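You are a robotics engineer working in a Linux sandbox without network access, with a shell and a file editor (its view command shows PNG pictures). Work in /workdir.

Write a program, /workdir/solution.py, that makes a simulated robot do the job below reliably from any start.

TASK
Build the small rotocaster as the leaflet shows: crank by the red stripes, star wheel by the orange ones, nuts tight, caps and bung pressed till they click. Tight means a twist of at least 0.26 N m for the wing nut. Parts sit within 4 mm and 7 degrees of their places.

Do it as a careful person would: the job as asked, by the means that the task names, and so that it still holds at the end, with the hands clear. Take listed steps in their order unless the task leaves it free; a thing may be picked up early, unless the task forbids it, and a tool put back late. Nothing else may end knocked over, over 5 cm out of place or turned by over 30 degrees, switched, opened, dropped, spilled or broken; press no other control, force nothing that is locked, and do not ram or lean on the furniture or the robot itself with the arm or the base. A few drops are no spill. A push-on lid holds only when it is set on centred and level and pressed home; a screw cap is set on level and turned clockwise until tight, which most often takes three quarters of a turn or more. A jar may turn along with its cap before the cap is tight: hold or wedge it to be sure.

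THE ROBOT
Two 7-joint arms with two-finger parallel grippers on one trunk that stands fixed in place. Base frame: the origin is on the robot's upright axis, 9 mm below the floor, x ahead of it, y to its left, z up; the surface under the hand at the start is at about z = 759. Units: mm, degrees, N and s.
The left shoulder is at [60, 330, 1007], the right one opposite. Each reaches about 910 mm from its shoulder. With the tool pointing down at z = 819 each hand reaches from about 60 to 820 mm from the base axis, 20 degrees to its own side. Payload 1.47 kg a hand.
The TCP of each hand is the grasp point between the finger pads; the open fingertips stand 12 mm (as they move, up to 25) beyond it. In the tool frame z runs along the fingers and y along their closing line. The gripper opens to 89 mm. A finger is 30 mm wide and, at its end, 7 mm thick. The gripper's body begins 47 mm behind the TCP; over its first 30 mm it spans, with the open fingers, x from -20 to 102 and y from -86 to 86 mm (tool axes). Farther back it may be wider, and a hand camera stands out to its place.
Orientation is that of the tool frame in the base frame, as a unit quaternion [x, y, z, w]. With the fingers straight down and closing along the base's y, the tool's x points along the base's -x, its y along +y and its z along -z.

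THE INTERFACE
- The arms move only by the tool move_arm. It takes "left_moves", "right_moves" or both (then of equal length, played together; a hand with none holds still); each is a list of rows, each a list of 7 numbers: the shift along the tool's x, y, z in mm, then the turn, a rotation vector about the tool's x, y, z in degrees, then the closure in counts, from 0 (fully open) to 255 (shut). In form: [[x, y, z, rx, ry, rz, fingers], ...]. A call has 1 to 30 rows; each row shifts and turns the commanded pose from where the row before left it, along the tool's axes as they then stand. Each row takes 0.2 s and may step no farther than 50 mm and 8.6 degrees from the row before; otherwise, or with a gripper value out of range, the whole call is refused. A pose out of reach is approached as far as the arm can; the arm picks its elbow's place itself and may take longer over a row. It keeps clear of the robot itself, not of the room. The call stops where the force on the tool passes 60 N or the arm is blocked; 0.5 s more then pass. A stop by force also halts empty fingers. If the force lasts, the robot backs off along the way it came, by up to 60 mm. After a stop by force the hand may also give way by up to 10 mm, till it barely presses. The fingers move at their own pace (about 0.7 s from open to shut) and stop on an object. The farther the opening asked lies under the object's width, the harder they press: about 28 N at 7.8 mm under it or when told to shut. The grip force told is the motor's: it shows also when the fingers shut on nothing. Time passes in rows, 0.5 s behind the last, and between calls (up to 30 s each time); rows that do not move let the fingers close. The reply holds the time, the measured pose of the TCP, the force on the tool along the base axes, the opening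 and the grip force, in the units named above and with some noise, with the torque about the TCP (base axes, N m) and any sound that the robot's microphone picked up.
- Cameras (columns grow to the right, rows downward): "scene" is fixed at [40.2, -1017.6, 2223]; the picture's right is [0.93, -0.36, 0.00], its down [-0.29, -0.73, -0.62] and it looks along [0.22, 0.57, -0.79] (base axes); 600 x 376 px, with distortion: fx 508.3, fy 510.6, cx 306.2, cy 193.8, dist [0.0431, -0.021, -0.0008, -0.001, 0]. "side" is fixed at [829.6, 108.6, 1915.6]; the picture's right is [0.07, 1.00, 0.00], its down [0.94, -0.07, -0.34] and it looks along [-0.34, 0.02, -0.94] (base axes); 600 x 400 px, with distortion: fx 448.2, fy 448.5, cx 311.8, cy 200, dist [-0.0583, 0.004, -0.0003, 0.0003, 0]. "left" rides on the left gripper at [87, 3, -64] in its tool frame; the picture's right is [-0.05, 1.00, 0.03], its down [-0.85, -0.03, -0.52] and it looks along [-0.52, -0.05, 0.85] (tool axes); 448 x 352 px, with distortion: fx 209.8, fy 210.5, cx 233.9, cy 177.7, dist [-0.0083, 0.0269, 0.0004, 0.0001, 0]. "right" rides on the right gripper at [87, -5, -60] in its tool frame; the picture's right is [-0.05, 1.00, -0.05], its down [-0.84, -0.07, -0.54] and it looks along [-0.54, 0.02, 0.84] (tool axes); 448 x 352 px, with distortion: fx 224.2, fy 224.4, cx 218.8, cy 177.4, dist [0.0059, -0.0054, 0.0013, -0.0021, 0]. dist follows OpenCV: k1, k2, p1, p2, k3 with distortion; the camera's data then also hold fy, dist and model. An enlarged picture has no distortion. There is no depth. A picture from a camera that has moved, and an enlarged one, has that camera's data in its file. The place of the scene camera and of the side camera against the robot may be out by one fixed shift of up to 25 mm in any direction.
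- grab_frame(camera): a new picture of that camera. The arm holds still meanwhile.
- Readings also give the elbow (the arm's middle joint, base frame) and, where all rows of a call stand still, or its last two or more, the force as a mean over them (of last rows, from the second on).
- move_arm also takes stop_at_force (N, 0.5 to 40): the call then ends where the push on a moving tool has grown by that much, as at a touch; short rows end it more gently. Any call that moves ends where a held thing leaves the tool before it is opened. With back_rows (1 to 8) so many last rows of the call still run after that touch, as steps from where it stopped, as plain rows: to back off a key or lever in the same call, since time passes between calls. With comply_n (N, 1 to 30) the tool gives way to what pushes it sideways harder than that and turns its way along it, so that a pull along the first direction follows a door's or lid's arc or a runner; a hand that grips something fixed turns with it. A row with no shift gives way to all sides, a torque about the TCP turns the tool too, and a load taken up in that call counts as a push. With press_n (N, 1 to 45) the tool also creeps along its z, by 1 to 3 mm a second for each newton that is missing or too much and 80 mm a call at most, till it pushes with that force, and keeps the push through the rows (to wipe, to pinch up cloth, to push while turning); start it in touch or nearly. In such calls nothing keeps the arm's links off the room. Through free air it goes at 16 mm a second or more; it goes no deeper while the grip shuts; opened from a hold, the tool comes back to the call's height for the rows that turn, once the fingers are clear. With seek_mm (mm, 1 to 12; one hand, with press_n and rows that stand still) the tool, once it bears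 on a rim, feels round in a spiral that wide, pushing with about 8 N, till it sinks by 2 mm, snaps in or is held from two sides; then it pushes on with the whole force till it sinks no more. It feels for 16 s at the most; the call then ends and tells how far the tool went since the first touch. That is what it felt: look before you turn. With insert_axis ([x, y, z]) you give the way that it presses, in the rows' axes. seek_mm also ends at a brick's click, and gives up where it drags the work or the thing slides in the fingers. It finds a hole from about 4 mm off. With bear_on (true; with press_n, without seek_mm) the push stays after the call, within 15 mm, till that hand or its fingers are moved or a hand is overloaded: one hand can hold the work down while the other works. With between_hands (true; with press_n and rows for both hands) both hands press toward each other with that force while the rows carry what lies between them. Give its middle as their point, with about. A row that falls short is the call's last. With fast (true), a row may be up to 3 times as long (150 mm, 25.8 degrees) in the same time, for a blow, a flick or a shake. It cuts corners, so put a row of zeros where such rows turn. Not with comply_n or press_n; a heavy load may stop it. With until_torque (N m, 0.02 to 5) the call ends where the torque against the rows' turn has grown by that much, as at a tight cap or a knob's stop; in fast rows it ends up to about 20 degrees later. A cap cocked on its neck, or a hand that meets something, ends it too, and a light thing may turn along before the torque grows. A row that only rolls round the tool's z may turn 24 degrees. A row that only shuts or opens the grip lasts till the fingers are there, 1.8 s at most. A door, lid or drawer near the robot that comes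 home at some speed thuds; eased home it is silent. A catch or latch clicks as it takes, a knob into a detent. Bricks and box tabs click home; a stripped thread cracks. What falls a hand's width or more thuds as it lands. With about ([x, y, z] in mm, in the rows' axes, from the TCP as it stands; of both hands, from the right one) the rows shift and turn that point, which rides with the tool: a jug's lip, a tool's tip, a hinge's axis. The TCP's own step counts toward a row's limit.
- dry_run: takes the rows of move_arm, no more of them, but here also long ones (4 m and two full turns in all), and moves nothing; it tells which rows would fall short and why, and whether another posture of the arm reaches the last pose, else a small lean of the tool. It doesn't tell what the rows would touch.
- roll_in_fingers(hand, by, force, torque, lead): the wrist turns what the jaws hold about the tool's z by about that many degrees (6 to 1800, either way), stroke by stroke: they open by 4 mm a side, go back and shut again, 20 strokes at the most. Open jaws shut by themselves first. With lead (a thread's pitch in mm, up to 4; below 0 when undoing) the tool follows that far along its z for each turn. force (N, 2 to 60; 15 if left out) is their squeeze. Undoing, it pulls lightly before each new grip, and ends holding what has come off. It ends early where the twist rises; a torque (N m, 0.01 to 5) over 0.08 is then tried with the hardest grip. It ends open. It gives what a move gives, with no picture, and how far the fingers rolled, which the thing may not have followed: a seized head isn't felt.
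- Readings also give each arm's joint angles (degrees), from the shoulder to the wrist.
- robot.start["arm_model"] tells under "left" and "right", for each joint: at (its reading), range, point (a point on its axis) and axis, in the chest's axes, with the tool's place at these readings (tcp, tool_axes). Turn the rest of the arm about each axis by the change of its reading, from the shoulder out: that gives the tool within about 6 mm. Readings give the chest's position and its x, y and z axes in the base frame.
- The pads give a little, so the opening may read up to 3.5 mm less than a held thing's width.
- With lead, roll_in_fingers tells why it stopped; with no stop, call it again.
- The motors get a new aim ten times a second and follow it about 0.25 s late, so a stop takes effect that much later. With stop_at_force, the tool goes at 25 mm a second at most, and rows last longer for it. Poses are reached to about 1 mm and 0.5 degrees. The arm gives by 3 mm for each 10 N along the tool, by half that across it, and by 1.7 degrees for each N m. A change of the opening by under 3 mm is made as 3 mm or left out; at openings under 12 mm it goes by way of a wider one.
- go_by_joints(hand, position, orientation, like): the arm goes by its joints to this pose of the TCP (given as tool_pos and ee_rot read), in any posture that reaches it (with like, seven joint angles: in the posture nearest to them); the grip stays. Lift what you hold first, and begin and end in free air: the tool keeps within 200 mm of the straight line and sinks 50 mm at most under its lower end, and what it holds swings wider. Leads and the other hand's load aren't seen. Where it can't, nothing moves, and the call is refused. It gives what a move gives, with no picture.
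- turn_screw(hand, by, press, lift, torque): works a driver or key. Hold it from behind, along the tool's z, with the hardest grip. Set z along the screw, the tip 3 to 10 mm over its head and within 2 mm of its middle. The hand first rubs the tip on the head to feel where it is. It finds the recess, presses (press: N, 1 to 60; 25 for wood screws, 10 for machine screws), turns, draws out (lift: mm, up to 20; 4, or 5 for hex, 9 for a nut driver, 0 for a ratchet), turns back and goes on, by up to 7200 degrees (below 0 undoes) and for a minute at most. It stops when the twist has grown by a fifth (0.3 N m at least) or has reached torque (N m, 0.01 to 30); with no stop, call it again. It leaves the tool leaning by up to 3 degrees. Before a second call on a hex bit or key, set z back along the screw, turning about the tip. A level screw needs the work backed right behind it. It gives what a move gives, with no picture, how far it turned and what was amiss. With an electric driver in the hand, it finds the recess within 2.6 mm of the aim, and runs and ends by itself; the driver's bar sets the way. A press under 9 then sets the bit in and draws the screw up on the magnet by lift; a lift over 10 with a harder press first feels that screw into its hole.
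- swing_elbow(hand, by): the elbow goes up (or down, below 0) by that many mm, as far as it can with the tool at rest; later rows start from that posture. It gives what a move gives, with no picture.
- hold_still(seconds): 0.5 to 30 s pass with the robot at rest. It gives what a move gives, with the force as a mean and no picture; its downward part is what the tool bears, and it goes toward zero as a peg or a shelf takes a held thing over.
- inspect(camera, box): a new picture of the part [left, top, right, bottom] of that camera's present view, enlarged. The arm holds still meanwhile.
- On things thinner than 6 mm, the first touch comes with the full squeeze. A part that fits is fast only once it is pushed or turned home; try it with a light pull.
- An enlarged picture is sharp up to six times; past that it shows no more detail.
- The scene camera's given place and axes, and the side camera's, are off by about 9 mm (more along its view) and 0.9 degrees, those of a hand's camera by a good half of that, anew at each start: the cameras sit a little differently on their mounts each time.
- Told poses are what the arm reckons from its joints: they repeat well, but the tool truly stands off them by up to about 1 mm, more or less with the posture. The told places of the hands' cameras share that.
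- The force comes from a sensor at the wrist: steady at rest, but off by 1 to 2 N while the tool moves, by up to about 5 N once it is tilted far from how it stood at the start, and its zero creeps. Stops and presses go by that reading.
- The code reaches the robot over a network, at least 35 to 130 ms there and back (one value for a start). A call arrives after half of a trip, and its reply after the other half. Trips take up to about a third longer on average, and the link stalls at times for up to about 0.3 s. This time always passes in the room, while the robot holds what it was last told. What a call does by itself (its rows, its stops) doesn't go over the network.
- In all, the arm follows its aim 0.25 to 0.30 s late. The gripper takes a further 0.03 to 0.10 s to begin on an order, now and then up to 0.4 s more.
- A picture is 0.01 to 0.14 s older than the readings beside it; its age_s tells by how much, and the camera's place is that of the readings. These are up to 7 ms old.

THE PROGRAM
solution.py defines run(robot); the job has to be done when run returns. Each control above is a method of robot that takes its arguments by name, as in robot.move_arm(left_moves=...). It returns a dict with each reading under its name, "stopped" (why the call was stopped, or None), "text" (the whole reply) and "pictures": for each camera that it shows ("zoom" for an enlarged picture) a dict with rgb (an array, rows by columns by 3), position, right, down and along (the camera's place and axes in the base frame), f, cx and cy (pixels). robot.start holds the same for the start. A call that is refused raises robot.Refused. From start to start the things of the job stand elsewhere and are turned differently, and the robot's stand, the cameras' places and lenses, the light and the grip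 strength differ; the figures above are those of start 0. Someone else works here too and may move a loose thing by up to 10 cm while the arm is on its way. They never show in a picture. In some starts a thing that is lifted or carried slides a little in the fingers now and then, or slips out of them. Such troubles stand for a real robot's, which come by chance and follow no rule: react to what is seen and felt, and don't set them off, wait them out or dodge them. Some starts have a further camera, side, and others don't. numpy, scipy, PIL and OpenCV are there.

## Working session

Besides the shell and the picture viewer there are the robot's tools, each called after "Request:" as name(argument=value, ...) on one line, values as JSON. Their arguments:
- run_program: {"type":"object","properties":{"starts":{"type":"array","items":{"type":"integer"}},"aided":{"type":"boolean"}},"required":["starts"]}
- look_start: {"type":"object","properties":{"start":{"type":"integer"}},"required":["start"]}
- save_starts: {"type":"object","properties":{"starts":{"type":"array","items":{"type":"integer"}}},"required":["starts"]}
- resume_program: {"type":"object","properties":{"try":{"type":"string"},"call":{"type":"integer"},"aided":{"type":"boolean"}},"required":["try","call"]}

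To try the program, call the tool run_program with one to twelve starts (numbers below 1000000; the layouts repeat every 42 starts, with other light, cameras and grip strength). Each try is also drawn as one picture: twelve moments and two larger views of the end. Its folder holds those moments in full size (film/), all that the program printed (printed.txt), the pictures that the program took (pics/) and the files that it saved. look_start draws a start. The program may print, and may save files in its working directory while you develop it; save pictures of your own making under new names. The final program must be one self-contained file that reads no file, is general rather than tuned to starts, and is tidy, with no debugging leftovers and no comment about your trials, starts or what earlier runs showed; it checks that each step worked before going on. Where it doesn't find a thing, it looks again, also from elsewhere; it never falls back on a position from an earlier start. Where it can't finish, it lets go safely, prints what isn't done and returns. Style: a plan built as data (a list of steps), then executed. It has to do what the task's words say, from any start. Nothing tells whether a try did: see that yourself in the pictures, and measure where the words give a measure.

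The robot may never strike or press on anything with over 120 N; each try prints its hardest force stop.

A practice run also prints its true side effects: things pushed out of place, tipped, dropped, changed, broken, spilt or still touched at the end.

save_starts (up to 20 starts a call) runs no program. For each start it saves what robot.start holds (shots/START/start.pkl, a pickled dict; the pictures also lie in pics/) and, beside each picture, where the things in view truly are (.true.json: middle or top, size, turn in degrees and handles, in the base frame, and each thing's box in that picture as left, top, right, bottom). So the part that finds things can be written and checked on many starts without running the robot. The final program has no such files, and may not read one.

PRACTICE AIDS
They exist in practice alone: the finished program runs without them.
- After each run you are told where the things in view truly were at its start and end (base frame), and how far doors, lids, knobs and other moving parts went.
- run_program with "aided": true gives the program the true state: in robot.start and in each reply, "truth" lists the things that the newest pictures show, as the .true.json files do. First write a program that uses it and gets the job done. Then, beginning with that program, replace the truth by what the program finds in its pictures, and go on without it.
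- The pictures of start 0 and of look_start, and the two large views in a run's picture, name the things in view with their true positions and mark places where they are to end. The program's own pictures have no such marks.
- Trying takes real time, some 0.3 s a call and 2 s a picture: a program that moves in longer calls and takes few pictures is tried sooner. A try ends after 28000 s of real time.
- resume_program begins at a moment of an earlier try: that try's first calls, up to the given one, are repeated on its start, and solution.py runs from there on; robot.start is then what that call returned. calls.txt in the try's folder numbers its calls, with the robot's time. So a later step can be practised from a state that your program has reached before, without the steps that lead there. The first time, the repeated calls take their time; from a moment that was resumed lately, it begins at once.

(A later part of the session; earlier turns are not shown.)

```bash
cd /workdir && wc -l src/*.py && cat src/f_survey.py
```

```text
   233 src/a_geometry.py
   101 src/b_parts.py
   199 src/c_vision.py
   215 src/cc_spotting.py
   319 src/d_arm.py
   192 src/e_bench.py
   325 src/f_survey.py
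   205 src/g_planning.py
   285 src/h_handling.py
   187 src/hh_finishing.py
    99 src/i_plan.py
  2360 total
# ---------------------------------------------------------------------------
# Looking over the bench
# ---------------------------------------------------------------------------

# Where the cameras look down from, each as (x, y to the arm's own side, roll).
FIRST_LOOK = [(350, 500, -45), (600, 575, 45), (550, 425, -90), (600, 125, -90), (500, 125, -45)]
SECOND_LOOK = [(450, 550, 90), (720, 450, -45), (700, 220, 0), (450, 275, 0), (350, 80, 45)]
# Close views, each as (roll, lean sideways, lean outward).
CLOSE_LOOKS = [(-90, 18, -8), (0, 0, -38), (90, -18, -8)]
CALIBRATION_LOOKS = [(-135, 0, 0), (-90, 32, 0), (-45, 0, -15), (0, 0, -40), (45, -32, 0), (90, 0, 20), (135, 0, -10)]
TALL_PARTS = ["inner frame", "rest", "upright"]
CREDIBLE, FAINT = 0.36, 0.12


def looking_down(arm, eye, roll):
    """The tool pose that has the camera at the eye, or as near as it gets, looking about straight down."""
    R = turn(Z * (heading(eye - arm.shoulder) + arm.outward * roll)) @ tool_axes(0, Y * -30)
    return arm.within_reach(arm.with_camera_at(eye, R))


def look_over(bench, places):
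    views = []
    for arm in sorted(bench.arms, key=lambda arm: arm is not bench.active):
        arm.set_gap(0)
        for x, y, roll in places:
            bench.travel(arm, looking_down(arm, np.array([x, y * arm.outward, bench.table + 440]), roll))
            views.append(arm.picture())
    return views


def ranked(shape, poses, views, screens, kind):
    """(merit, pose) for each of the poses once it is fitted to all views; the best comes first."""
    results, slack = [], 5 + shape.radius / 12
    for T in poses:
        T = fit(shape, T, views, on_table(0.6 * slack, min(10, 400 / shape.radius)), screens, slack)
        usual = max(T[2, :3] @ R @ up for R in kind.symmetry for up in kind.ups) > 0.95
        results.append((merit(shape, T, views, screens) * (1 if usual else 0.85), T))
    return sorted(results, key=lambda result: -result[0])


def calibrate(bench, views):
    """Fits the board's place, the kit's size, the table's height and the cameras' mounts together."""
    board, sightings = bench.placed["board"], []
    for view in views:
        T, screens = board.pose, bench.screens(board)
        for slack in (25, 8):
            T = fit(board.shape, T, [view], np.array([1, 1, 1, 0.1, 0.1, 0.1]) * slack / 2.5, screens, slack)
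        points = board.shape.points[visible_edges(view, board.shape, T, screens)[0]]
        if len(points) > 350 and support(board.shape, T, [view], screens) > 0.68:
            sightings.append((view, points[::30] / bench.scale, view.project(carry(T, points[::30]))))
    spread = np.r_[20, 20, 20, 5, 0.1, np.tile([5, 5, 6, 0.5, 0.5, 0.5], 2)]

    def unpack(x):
        x = x * spread
        mounts = {arm: nudged(arm.told_mount, twist) for arm, twist in zip(bench.arms, x[5:].reshape(2, 6))}
        return nudged(board.pose, [*x[:3], 0, 0, x[3]]), bench.scale + x[4], mounts

    def misses(x):
        T, scale, mounts = unpack(x)
        return np.concatenate([x / 4] + [
            (view.project(carry(T, points * scale), view.carrier @ mounts[view.arm]) - pixels).ravel()
            * view.grain(board.middle) / (0.2 + 0.001 * np.linalg.norm(view.eye - board.middle))
            for view, points, pixels in sightings])

    rough = least_squares(misses, 0 * spread, loss="soft_l1").x
    board.pose, bench.scale, mounts = unpack(least_squares(misses, rough, loss="cauchy", f_scale=2).x)
    board.shape, bench.table = bench.shape("board"), board.pose[2, 3]
    for view in views:
        view.mount = view.arm.mount = mounts[view.arm]


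def find_board(bench, views):
    """Finds the board while neither its size nor the table's height is known."""
    shape, kind, best = bench.shape("board"), Kind(1, "red", SINGLE), (0.25, None, None)
    for view in sorted(views, key=lambda view: -(view.palette["wood"] * view.palette.over_table).sum())[:4]:
        for T in distinct(spot(view, shape, kind, [Z], [bench.table], []), shape, kind, 3):
            for slack in (25, 10):
                T = fit(shape, T, [view], [slack / 2, slack / 2, slack, 0.5, 0.5, 2], slack=slack)
            best = max(best, (merit(shape, T, [view], []), T, view.eye), key=lambda entry: entry[0])
    _, T, eye = best
    if T is not None:
        bench.scale = (eye[2] - bench.table) / (eye[2] - T[2, 3])
        T = pose(eye + (T[:3, 3] - eye) * bench.scale, turn(Z * heading(T[:3, 0])))
        bench.placed["board"] = bench.add("board", T)
        calibrate(bench, views)
    return T is not None


def map_table(bench, views):
    """Notes where bare table was seen."""
    points = cell_points(bench.table)
    for view in views:
        pixels = view.project(points)
        bare = view.palette["table"] * view.palette.over_table * ~blind(view, [])
        bench.bare = np.maximum(bench.bare, sample(bare, pixels) * view.shows(pixels))


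def find_leaflet(bench, views):
    """Finds the leaflet, and its size, by the gap that its foot leaves in the bare table."""
    map_table(bench, views)
    evidence, best = np.float32(bench.bare > 0.5), (-np.inf,)
    paint(evidence, footprint(bench.placed["board"]), 0.6)
    for yaw, size in itertools.product(range(-30, 31, 2), np.arange(0.9, 1.11, 0.02)):
        offsets = np.dstack([*(np.indices((121, 121)) - 60) * CELL]) @ turn(Z * yaw)[:2, :2] / size
        ahead, beside = offsets[..., 0], np.abs(offsets[..., 1]) - 207
        foot = (ahead > 0) & (ahead < 180) & (beside < 0)
        zones = [(-1, foot), (-0.5, foot & (ahead < 30)), (-0.5, foot & (ahead < 90) & (beside > -30)),
                 (1, (np.abs(ahead + 15) < 15) & (beside < 0)), (1, (np.abs(ahead - 45) < 45) & (np.abs(beside - 15) < 15))]
        scores = cv2.filter2D(evidence, -1, sum(weight * zone / zone.sum() for weight, zone in zones))
        best = max(best, (*cv2.minMaxLoc(scores)[1::2], yaw, size))
    _, at, yaw, bench.leaflet_size = best
    T = pose(cell_points(bench.table)[at[::-1]], turn(Z * yaw))
    bench.add("leaflet", fit(bench.shape("leaflet"), T, views, on_table(4, 1), bench.screens(), 7))


def find_rack(bench, views):
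    shape, kind, screens = bench.shape("full rack"), Kind(1, "wood", SINGLE), bench.screens()
    trials = [trial for view in views for trial in spot(view, shape, kind, [Z], [bench.table], screens)]
    for score, T in ranked(shape, distinct(trials, shape, kind, 4), views, screens, kind)[:1]:
        if score > CREDIBLE:
            bench.add("rack", T)


def candidates(bench, name, views, thorough):
    """(merit, pose) for all that looks like this part and is no other known thing; the best comes first."""
    shape, kind, outline, results = bench.shape(name), KINDS[name], bench.table_outline(), []
    for rack in bench.named("rack"):
        places = [rack.pose @ bench.sized(T) for part, T in RACK_PLACES if part == name]
        results += [(1.3 * score, T) for score, T in ranked(shape, places, views, bench.screens(), kind)]
    if thorough or sum(score > CREDIBLE for score, _ in results) < kind.count:
        grounds = [(bench.table, ())] + [(bench.table + 21 * bench.scale, [bench.placed["board"]])] * thorough
        for level, ground in grounds:
            screens, ups = bench.screens(*ground), kind.ups + kind.odd_ups * thorough
            trials = [(score, T) for view in views for score, T in spot(view, shape, kind, ups, [level], screens)
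                      if on_board(bench, carry(T, shape.middle)) == bool(ground)
                      and cv2.pointPolygonTest(outline, carry(T, shape.middle)[:2].tolist(), False) > 0]
            results += ranked(shape, distinct(trials, shape, kind, 4 * kind.count + 3), views, bench.screens(), kind)
    return sorted([(score * bench.trust(T), T) for score, T in results], key=lambda result: -result[0])


def on_board(bench, point):
    board = bench.placed["board"]
    return bool((np.abs(carry(inverse(board.pose), point)) < board.shape.vertices.max(0))[:2].all())


def missing(bench):
    return [name for name, kind in KINDS.items() if len(bench.named(name)) < kind.count]


def is_new(bench, name, T):
    middle = carry(T, bench.shape(name).middle)
    return name in missing(bench) and all(
        np.linalg.norm(middle - other.middle) > min(other.shape.radius, 40) for other in bench.named(name))


def find_parts(bench, views, names, thorough=False):
    """Adds the parts that the views show and that are not known yet."""
    if not bench.named("rack"):
        find_rack(bench, views)
    for name in names:
        for score, T in candidates(bench, name, views, thorough):
            if score > CREDIBLE and is_new(bench, name, T):
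                bench.add(name, T)


def close_ups(bench, arm, points, looks, distance, margin):
    """Yields enlarged pictures of the points from several sides."""
    middle, obstacles = (points.min(0) + points.max(0)) / 2, bench.obstacles()
    arm.set_gap(0)
    for roll, sideways, outward in looks:
        R = turn(Z * arm.bearing(pose(middle))) @ tool_axes(roll, (sideways, outward, 0))
        T = arm.with_camera_at(middle - distance * R @ unit([-0.3, 0, 1]), R)
        for _ in range(2):
            T = arm.within_reach(T)
            T = shifted(T, Z * obstacles.rise(arm, shifted(T, -12 * Z), hand_points(0)))
        if arm.posture(T) is not None:
            bench.travel(arm, T)
            yield arm.look(points, margin)


def take_bearings(bench):
    """Calibrates the hand cameras on the board; returns the views of the whole bench, or None if they don't agree."""
    bench.forget()
    views = look_over(bench, FIRST_LOOK)
    if not find_board(bench, views):
        views += look_over(bench, SECOND_LOOK)
        if not find_board(bench, views):
            return None
    find_leaflet(bench, views)
    find_parts(bench, views, TALL_PARTS)
    board = bench.placed["board"]
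    close = [view for arm in sorted(bench.arms, key=lambda arm: arm is not bench.active)
             for view in close_ups(bench, arm, board.corners, CALIBRATION_LOOKS, 170, 1.0)]
    for _ in range(2):
        calibrate(bench, views + close)
    return views if support(board.shape, board.pose, close, bench.screens(board)) > 0.7 else None


def survey(bench):
    """Finds everything on the bench."""
    for arm in bench.arms:
        arm.move(shifted(arm.aim, Z * max(1080 - arm.aim[2, 3], 1)))
        arm.rejoin(arm.parking)
    views = take_bearings(bench) or take_bearings(bench) or take_bearings(bench)
    if not views:
        raise Trouble("the base board can't be made out")
    del bench.things[1:]
    find_leaflet(bench, views)
    find_parts(bench, views, KINDS)
    for thing in bench.things:
        if thing.name in KINDS:
            paint(bench.bare, footprint(thing, 15), 1)
    for name in missing(bench):
        views += search(bench, name, views)


def nearest_arm(bench, point):
    return min(bench.arms, key=lambda arm: np.linalg.norm(point - arm.shoulder) - 120 * (arm is bench.active))


def examine(bench, thing):
    """Looks at a thing from several sides and works out how it lies, be that askew; returns the merit of that."""
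    shape, screens, random = thing.shape, bench.screens(thing), np.random.default_rng(0)
    around = thing.middle + (shape.radius + 25) * np.vstack([np.eye(3), -np.eye(3)])
    views = list(close_ups(bench, nearest_arm(bench, thing.middle), around, CLOSE_LOOKS, 150 + shape.radius, 1.3))
    best, middle = 0.0, pose(shape.middle)
    tumbles = [(0, R) for R in sorted(Rotation.create_group("O").as_matrix(), key=np.trace, reverse=True)]
    shakes = [(wildness, np.eye(3)) for wildness in [0.1, 0.3, 1, 1, 3, 3] * 8]
    for count, (wildness, R) in enumerate(tumbles[:1] + (shakes + tumbles) * 2):
        T = nudged(thing.pose @ middle, random.normal(0, np.repeat([6 * min(wildness, 1), 40 * wildness], 3)))
        T = T @ pose(R=R) @ inverse(middle)
        for slack in (10, 3):
            T = fit(shape, T, views, np.repeat([0.4, 25 / shape.radius], 3) * slack, screens, slack)
        score = merit(shape, T, views, screens) * (carry(T, shape.vertices)[:, 2].min() > bench.table - 3)
        if score > best:
            best, thing.pose = score, T
        if best < count / 480 or best > CREDIBLE and support(shape, thing.pose, views, screens) > 0.75:
            break
    thing.examined = True
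    return best * min(support(shape, thing.pose, views, screens) / 0.62, 1) ** 2


def blue_spread(view, drawing):
    """How far the blue in the leaflet's view from above spreads across the page and up it, or None."""
    across, up = np.meshgrid(np.arange(-85, 85, 0.5), np.arange(-60, 60, 0.5))
    logs = np.log(sample(cv2.GaussianBlur(view.rgb, (0, 0), 1), view.project(
        carry(drawing, np.dstack([across, up, 0 * up])))) + 8)
    brightness, blueness = logs.mean(-1), logs[..., 2] - logs[..., 0]
    paper = brightness > np.percentile(brightness, 75)
    brightness, blueness = brightness - np.median(brightness[paper]), blueness - np.median(blueness[paper])
    inked = cv2.morphologyEx(np.uint8(brightness < -0.35), cv2.MORPH_OPEN, np.ones((11, 11)))
    for left, low, width, height, area in cv2.connectedComponentsWithStats(inked)[2][1:]:
        if 150 < width < 270 and 105 < height < 170 and area > 0.7 * width * height:
            inside = cv2.blur(blueness, (5, 5))[low + 4:low + height - 4, left + 4:left + width - 20]
            blue = np.argwhere(inside > max(0.15, 0.4 * inside.max()))
            return blue.std(0)[::-1] if len(blue) > 60 else None
    return None


def read_leaflet(bench):
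    """Which caps the leaflet shows on the uprights, and which on the outer frame."""
    leaflet = bench.named("leaflet")[0]
    drawing = leaflet.pose @ np.diag([*[bench.leaflet_size] * 3, 1]) @ TOP_VIEW
    arms = sorted(bench.arms, key=lambda arm: arm is not nearest_arm(bench, drawing[:3, 3]))
    for (lean, aside), arm in itertools.product([(25, 0), (35, 25), (35, -25), (10, 0)], arms):
        R = turn(Z * (heading(leaflet.pose[:3, 0]) + aside)) @ tool_axes(arm.outward * 90, Y * -(lean + 15))
        T = bench.over(arm, arm.with_camera_at(drawing[:3, 3] - 400 * R @ unit([-0.3, 0, 1]), R), 0)
        if arm.posture(T) is not None:
            arm.set_gap(0)
            bench.travel(arm, T)
            spread = blue_spread(arm.look(carry(drawing, box(170, 120, 1).vertices), 1.05), drawing)
            if spread is not None and spread.max() > max(3 * spread.min(), 30):
                return ("blue cap", "black cap") if spread[0] > spread[1] else ("black cap", "blue cap")
    raise Trouble("the leaflet can't be read")


def take_stock(bench, views):
    """Follows the loose things that the views show, and forgets those that have left their places."""
    for thing in bench.present():
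        screens = bench.screens(thing)
        plain = [view for view in views if exposure(view, thing.shape, thing.pose, screens) > 0.4]
        if plain and not thing.host and thing.name in KINDS:
            T = fit(thing.shape, thing.pose, plain, on_table(3), screens, 6)
            if support(thing.shape, T, plain, screens) < 0.4 and merit(thing.shape, T, plain, screens) < 0.25:
                bench.things.remove(thing)
    find_parts(bench, views, missing(bench))


def search(bench, name, known_views=(), near=None):
    """Searches for a part, first near where it was last; returns the new views."""
    views, rejected = [], []
    for places in (None, SECOND_LOOK, FIRST_LOOK):
        if name not in missing(bench):
            break
        if places:
            views += look_over(bench, places)
        elif near is not None:
            ground = [*near[:2], bench.table] + 200 * np.array([X, -X, Y, -Y])
            views += close_ups(bench, nearest_arm(bench, near), ground, CLOSE_LOOKS, 400, 3)
        if views:
            take_stock(bench, views)
        found = candidates(bench, name, [*known_views, *views], True) if name in missing(bench) else []
        tried = len(rejected)
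        for score, T in found:
            fresh = all(np.linalg.norm(T[:3, 3] - point) > 20 for point in rejected)
            if score > FAINT and fresh and len(rejected) < tried + 2 and is_new(bench, name, T):
                thing = bench.add(name, T)
                if examine(bench, thing) < CREDIBLE:
                    bench.things.remove(thing)
                    rejected.append(T[:3, 3])
    bench.letdowns += rejected
    return views


def find_build(bench):
    """Finds the board again, with all that is built on it."""
    board, kind = bench.placed["board"], Kind(1, "red", SINGLE)
    views = list(close_ups(bench, nearest_arm(bench, board.middle), board.corners, CLOSE_LOOKS, 450, 3))
    trials = [trial for view in views for trial in spot(view, board.shape, kind, [Z], [board.corners[:, 2].min()], [])]
    score, T = ranked(board.shape, [board.pose, *distinct(trials, board.shape, kind, 4)], views, [], kind)[0]
    if score < FAINT:
        raise Trouble("the base board can't be made out")
    bench.shift(board, T)
    board.examined = True
    take_stock(bench, views)
```

```bash
cd /workdir && cat dev/cal.py && cat dev/off.py && cat dev/log.py && cat dev/lg.sh && cat dev/ed.py && ls tries | tail -30
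```

```text
from off import *
import sol
def cal(r,k,n=0,verbose=True):
    b,V=load(r,k,-1); V=V[24*n:24*n+24]; b.forget()
    for v in V: v.mount=v.arm.mount
    W,C=V[:10],V[10:]
    def rep(tag):
        B=b.placed['board']; sc=b.screens(B)
        print(k,tag,round(b.scale,3),B.pose[:3,3].round(1),*[twist_between(a.told_mount,a.mount).round(1) for a in b.arms],' '.join(f'{support(B.shape,B.pose,[v],sc)*100:.0f}' for v in C),round(support(B.shape,B.pose,C,sc),2))
    find_board(b,W)
    if verbose: rep('wide')
    find_leaflet(b,W); find_parts(b,W,TALL_PARTS)
    for i in range(2):
        calibrate(b,V)
        if verbose or i: rep('close')
    return b,V
if __name__=='__main__':
    for a in sys.argv[1:]: cal(*map(int,a.split(':')))
import sys; sys.path.insert(0,'/workdir/dev')
from soldev import *
import soldev as sd
from builtins import print
sd._log=lambda *a:None
import sol
for _n in ("sight","fit_in_hand","host_in","examine","candidates"): globals()[_n]=getattr(sol,_n)
from mont import mont
import pickle,json,glob,time
np.set_printoptions(precision=2,suppress=True,linewidth=170)
NAMES={'caster base board':'board','frame rest':'rest','striker peg':'peg','lower mould half':'lower mould','upper mould half':'upper mould','clamp batten':'batten','black bearing cap':'black cap','blue bearing cap':'blue cap'}
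def data(r):
    D,S=pickle.load(open(r+'/data.pkl','rb'))
    for d in D: d['dir']=r
    return D,S
def mkview(d):
    if isinstance(d['rgb'],tuple):
        f=open(d['dir']+'/rgb.bin','rb'); f.seek(d['rgb'][0]); d['rgb']=cv2.imdecode(np.frombuffer(f.read(d['rgb'][1]),np.uint8),1)
    v=View.__new__(View); K=d['K']
    View.__init__(v,dict(f=K[0,0],fy=K[1,1],cx=K[0,2]+.5,cy=K[1,2]+.5,rgb=d['rgb']),d['carrier'],d['mount'])
    v.hand=v.side=d['side']; v.name=d.get('name'); v.screens=[(Arm.fingers(NS(gap=d.get('gap',88.8))),v.carrier)]
    return v
def truth(k):
    out=[]
    for f in sorted(glob.glob(f'/workdir/shots/{k}/pics/*.true.json')):
        for t in json.load(open(f))['things']:
            if not any(t['centre']==u['centre'] for u in out): t['name']=NAMES.get(t['name'],t['name']); out.append(t)
    return out
def overlay(v,items,k=1,screens=None):
    im=cv2.resize(v.rgb.clip(0,255).astype(np.uint8)[...,::-1],None,fx=k,fy=k,interpolation=cv2.INTER_CUBIC)
    for sh,T in items:
        i,px,n,o=visible_edges(v,sh,T,[x for x in items if x[1] is not T] if screens is None else screens)
        for p,oo in zip((px+.5)*k-.5,o): im[int(round(p[1])),int(round(p[0]))]=(0,255,0) if oo else (255,255,0)
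    return im[::-1,::-1].copy()
def views(k,run='008'):
    D,s,z=pickle.load(open(f'/workdir/runs/{run}_start{k}/cal.pkl','rb')); V=[]
    for d in D:
        v=mkview(d); v.mount=d['cal']; v.hand=v.side; V.append(v)
    return V,s,z
from types import SimpleNamespace as NS
def fakebench(k): return Bench(NS(start=pickle.load(open(f'/workdir/shots/{k}/start.pkl','rb'))))
def compare(b,k):
    tr=truth(k); o=[]
    for t in b.things:
        e=min([np.linalg.norm((t.middle-u['centre'])[:2]) for u in tr if u['name']==t.name],default=-1)
        o.append(f"{t.name[:7]}:{getattr(t,'score',0):.2f}/{e:.0f}".replace('0.','.').replace('/-1',''))
    print(k,round(b.scale,3),round(b.table,1),missing(b),' '.join(o))
def load(run,k,which=-1):
    r=f'/workdir/runs/{run:03d}_start{k}'; D,S=data(r); f=Bench(NS(start=pickle.load(open(r+'/start.pkl','rb'))))
    s=[s for s in S if s['label']==which][0] if isinstance(which,str) else S[which] if which<30 else [s for s in S if s['call']==which][-1]
    b=sd._thaw(s,f)
    class L(list):
        def __getitem__(self,i):
            if isinstance(i,slice): return [self[j] for j in range(len(D))[i]]
            v=mkview(D[i]); v.arm=b.arms[v.side=='right']; v.mount=v.arm.mount; v.gap=D[i]['gap']; v.d=D[i]; return v
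    return b,L(D)
import pickle,time as _t,traceback as _tb,os as _os,re as _re,builtins as _bi
_T0=_t.time(); _V=[]; _S=[]; _N=[0]
def _log(*a):
    with open('log.txt','a') as f: _bi.print(f'[{_t.time()-_T0:.0f}s c{_N[0]} p{len(_V)}]',*[round(float(x),2) if isinstance(x,(float,np.floating)) else x for x in a],file=f)
def print(*a): _log('PRINT',*a); _bi.print(f'c{_N[0]}',*a)
np.set_printoptions(precision=2,suppress=True,linewidth=200)
class _Robot:
    def __init__(s,r,start): s.r=r; s.start=start; s.Refused=r.Refused
    def __getattr__(s,n):
        def f(**k):
            if _os.path.exists('/workdir/STOP') or _t.time()-_T0>_LIMIT: raise RuntimeError('stopped')
            try: o=getattr(s.r,n)(**k)
            except s.Refused as e: _log(' REFUSED',n,str(e)[:200]); raise
            _N[0]+=1
            with open('texts.txt','a') as g: _bi.print(_N[0],n,{a:b for a,b in k.items() if 'moves' not in a},'\n',o['text'],file=g)
            if n in('grab_frame','inspect'): return o
            side=k.get('hand') or ('left' if 'left_moves' in k else 'right')
            known=('left_','right_','chest','clock','text','pictures','stopped','left joints','right joints','truth','hardest','stops so')
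            extra={a:str(v)[:170] for a,v in o.items() if not a.startswith(known)}
            opt={a:b for a,b in k.items() if 'moves' not in a and a not in('hand','insert_axis','position','like','orientation','about')}
            if o.get('stopped') or extra or 'press_n' in opt or 'until_torque' in opt or n!='move_arm':
                _log('  ',n[:4],side[0],opt,'->',(o.get('stopped') or '')[:110],extra or '',np.array(o[side+'_tool_pos']),'F',np.array(o[side+'_contact_force']),'M',np.array(o[side+'_moment']),'g',o[side+'_finger_gap'])
            return o
        return f
def _keep(rgb):
    with open('rgb.bin','ab') as f:
        data=cv2.imencode('.png',rgb.round().clip(0,255).astype(np.uint8))[1].tobytes(); at=f.tell(); f.write(data); return at,len(data)
_pic=Arm.picture
def _picture(self,window=None):
    v=_pic(self,window); v.number=len(_V)
    _V.append(dict(name='wide' if window is None else 'zoom',side=self.side,K=v.K,rgb=_keep(v.rgb),carrier=v.carrier,mount=self.told_mount,cal=self.mount,gap=self.gap,things=[(t.name,t.pose) for t in _B[0].things],hold=self.hold if self.load else None,fits=[]))
    return v
Arm.picture=_picture
def _note(tag,thing,T,U,view):
    d=_V[view.number]; d['fits'].append((thing.name,T,U)); p=carry(T,thing.shape.middle); R=view.carrier[:3,:3]
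    _log('   '+tag,thing.name,((carry(U@inverse(T),p)-p)@R).round(1),(rotvec(U@inverse(T))@R).round(1),'sup',support(thing.shape,U,[view],_B[0].screens(thing)))
def _wrap(name):
    def deco(g):
        f=globals()[name]; globals()[name]=lambda *a,**k: g(f,*a,**k)
    return deco
_look=Arm.look; _L=[None]
def _look2(self,*a): _L[0]=_look(self,*a); return _L[0]
Arm.look=_look2
@_wrap('sight')
def _(f,b,arm,t,*a):
    r=f(b,arm,t,*a); _note('sight',t,t.pose,r[0],_L[0]); return r
@_wrap('fit_in_hand')
def _(f,b,arm,v,*a):
    T=v.carrier@arm.hold
    try: return f(b,arm,v,*a)
    finally: _note('hand',arm.load,T,v.carrier@arm.hold,v)
@_wrap('host_in')
def _(f,b,v,host,place):
    U=f(b,v,host,place); _note('host',host,host.pose,U,v); return U
@_wrap('feel_in')
def _(f,*a):
    r=f(*a); _log('  SHORT',r); return r
@_wrap('twist')
def _(f,b,nut,by,pace,**k):
    r=f(b,nut,by,pace,**k); a=b.active; _log(' TWIST',by,pace,k,r,'h',nut_height(nut),'yaw',heading(a.tool[:3,0]),a.twist,a.gap); return r
@_wrap('take')
def _(f,b,t,p):
    _log(' take',t.name,p.arm.side,p.cost,[int(round(angle((T@inverse(p.hold))[:3,2],-Z))) for T in(p.start,p.goal)],'w',p.width,t.middle.round()); return f(b,t,p)
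@_wrap('set_down')
def _(f,b,arm,T): _log(' set_down',T[:3,3].round()); return f(b,arm,T)
@_wrap('examine')
def _(f,b,t):
    T=t.pose; r=f(b,t); _log(' examine',t.name,r,t.middle.round(1),t.pose[2,:3])
    for d in _V[-3:]: d['fits'].append((t.name,T,t.pose))
    return r
@_wrap('candidates')
def _(f,b,n,v,th):
    r=f(b,n,v,th)
    if th or _S: _log(' cand',n,th,*[(round(float(s),2),T[:3,3].round().astype(int).tolist()) for s,T in r[:4]])
    return r
@_wrap('check')
def _(f,b,step,*a):
    t=b.placed[step.label]; T=t.pose; n=len(_V)
    r=f(b,step,*a); rel=inverse(t.host.pose)@t.pose; _V[n]['fits'].append((t.name,T,t.pose))
    _log('  CHECK',_M[0].round(1))
_M=[0]
@_wrap('offset_from_place')
def _(f,*a): _M[0]=f(*a); return _M[0]
@_wrap('carry_out')
def _(f,b,step):
    i=_CO[0]; _CO[0]+=1
    if RESUME and i<_AT[0]: return True
    if step.label==UNTIL: raise RuntimeError('until')
    _AT[0]=i; _state(b,step.label); return f(b,step)
@_wrap('put_in')
def _(f,b,step):
    f(b,step); _state(b)
@_wrap('draw_out')
def _(f,arm,*a):
    f(arm,*a); _log('  DRAW fast',arm.load.fast)
@_wrap('take_bearings')
def _(f,b):
    r=f(b); _log('  BEARINGS',bool(r)); return r
@_wrap('recover')
def _(f,b):
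    f(b); _state(b)
@_wrap('survey')
def _(f,b):
    if not RESUME: f(b); _log('surveyed',b.scale,b.table,missing(b))
@_wrap('read_leaflet')
def _(f,b):
    if not RESUME:
        b.caps=f(b); _log('leaflet',b.caps)
        leaf=b.named('leaflet')[0]; v=b.active.look(leaf.corners[:8],1.05); _V[-1]['name']='leaflet'
    return b.caps
@_wrap('blue_spread')
def _(f,*a):
    r=f(*a); _log(' blue',r); return r
_B=[None]; _AT=[0]; _CO=[0]
class _P(pickle.Pickler):
    def persistent_id(s,o):
        if isinstance(o,_Robot): return 'robot'
        if isinstance(o,Shape): return 'shape'
        if isinstance(o,View): return 'view'
        if isinstance(o,type) and o.__name__ in('Bench','Arm','Thing'): return o.__name__
class _U(pickle.Unpickler):
    def persistent_load(s,i): return globals().get(i) if i[0].isupper() else None
def _state(b,label=''):
    import io,zlib; f=io.BytesIO(); sh,b.shapes=b.shapes,{}; _P(f).dump(b); b.shapes=sh
    _S.append(dict(label=label,step=_AT[0],bench=zlib.compress(f.getvalue(),1),scale=b.scale,table=b.table,call=_N[0],pic=len(_V)))
    _log('== STATE',label) if label else _log('  (state)')
def _thaw(s,fresh):
    import io,zlib; b=_U(io.BytesIO(zlib.decompress(s['bench']))).load()
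    b.__dict__={**fresh.__dict__,**b.__dict__}
    for t in b.things:
        t.shape=b.shape(t.name); t.__dict__={**Thing(t.name,t.shape,t.pose).__dict__,**t.__dict__}
    for a,o in zip(b.arms,fresh.arms): a.robot,a.lens=o.robot,o.lens; a.__dict__={**o.__dict__,**a.__dict__}
    return b
_run=run; _init=Bench.__init__
def _init2(self,robot):
    _init(self,robot); _B[0]=self
    if RESUME:
        s=[s for s in pickle.load(open(f'/workdir/runs/{RESUME[0]}/states.pkl','rb')) if s['call']==RESUME[1]][-1]
        self.__dict__=_thaw(s,self).__dict__; _N[0]=s['call']; _AT[0]=s['step']
Bench.__init__=_init2
RESUME=UNTIL=None; _LIMIT=3000
def run(robot):
    start=pickle.load(open(f'/workdir/runs/{RESUME[0]}/start.pkl','rb')) if RESUME else robot.start
    pickle.dump(dict(start),open('start.pkl','wb'))
    try: _run(_Robot(robot,start))
    except Exception: _log(_tb.format_exc()); print(_tb.format_exc()[-120:])
    finally:
        _state(_B[0],'end'); pickle.dump((_V,_S),open('data.pkl','wb')); pickle.dump(_S,open('states.pkl','wb')); print('real',round(_t.time()-_T0),'cpu',round(_t.process_time()),'pics',len(_V))
#!/bin/bash
# lg.sh run from to   (labels, or call numbers)
f=/workdir/runs/$1/log.txt
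if [[ $2 =~ ^[0-9]+$ ]]; then awk -v a=$2 -v b=${3:-99999} '{c=substr($2,2)+0; if(c>=a&&c<=b)print}' $f; else awk "/STATE $2/,/STATE ${3:-zzz}/" $f; fi | sed -E "s/stop_at_force/saf/; s/stopped in row ([0-9]+) \((left|right) hand\): the force on the tool changed[^[{]*/TOUCH /; s/ +/ /g; s/'//g; s/\[ /[/g; s/ \]/]/g; s/^\[[0-9]+s /[/; s/move //; s/ -> / /; s/(go_b .).*/\1/; s/press_n: ([0-9]+)[.0-9]*/p\1/; s/([ [-])0\./\1./g" | cut -c1-200
def sub(p,*pairs):
    p='/workdir/src/'+p; s=open(p).read()
    for a,b in zip(pairs[::2],pairs[1::2]):
        if isinstance(a,tuple): i=s.index(a[0]); j=s.index(a[1],i) if a[1] else len(s); s=s[:i]+b+s[j:]
        else: assert a in s,a; s=s.replace(a,b)
    open(p,'w').write(s)ls: cannot access 'tries': No such file or directory
```

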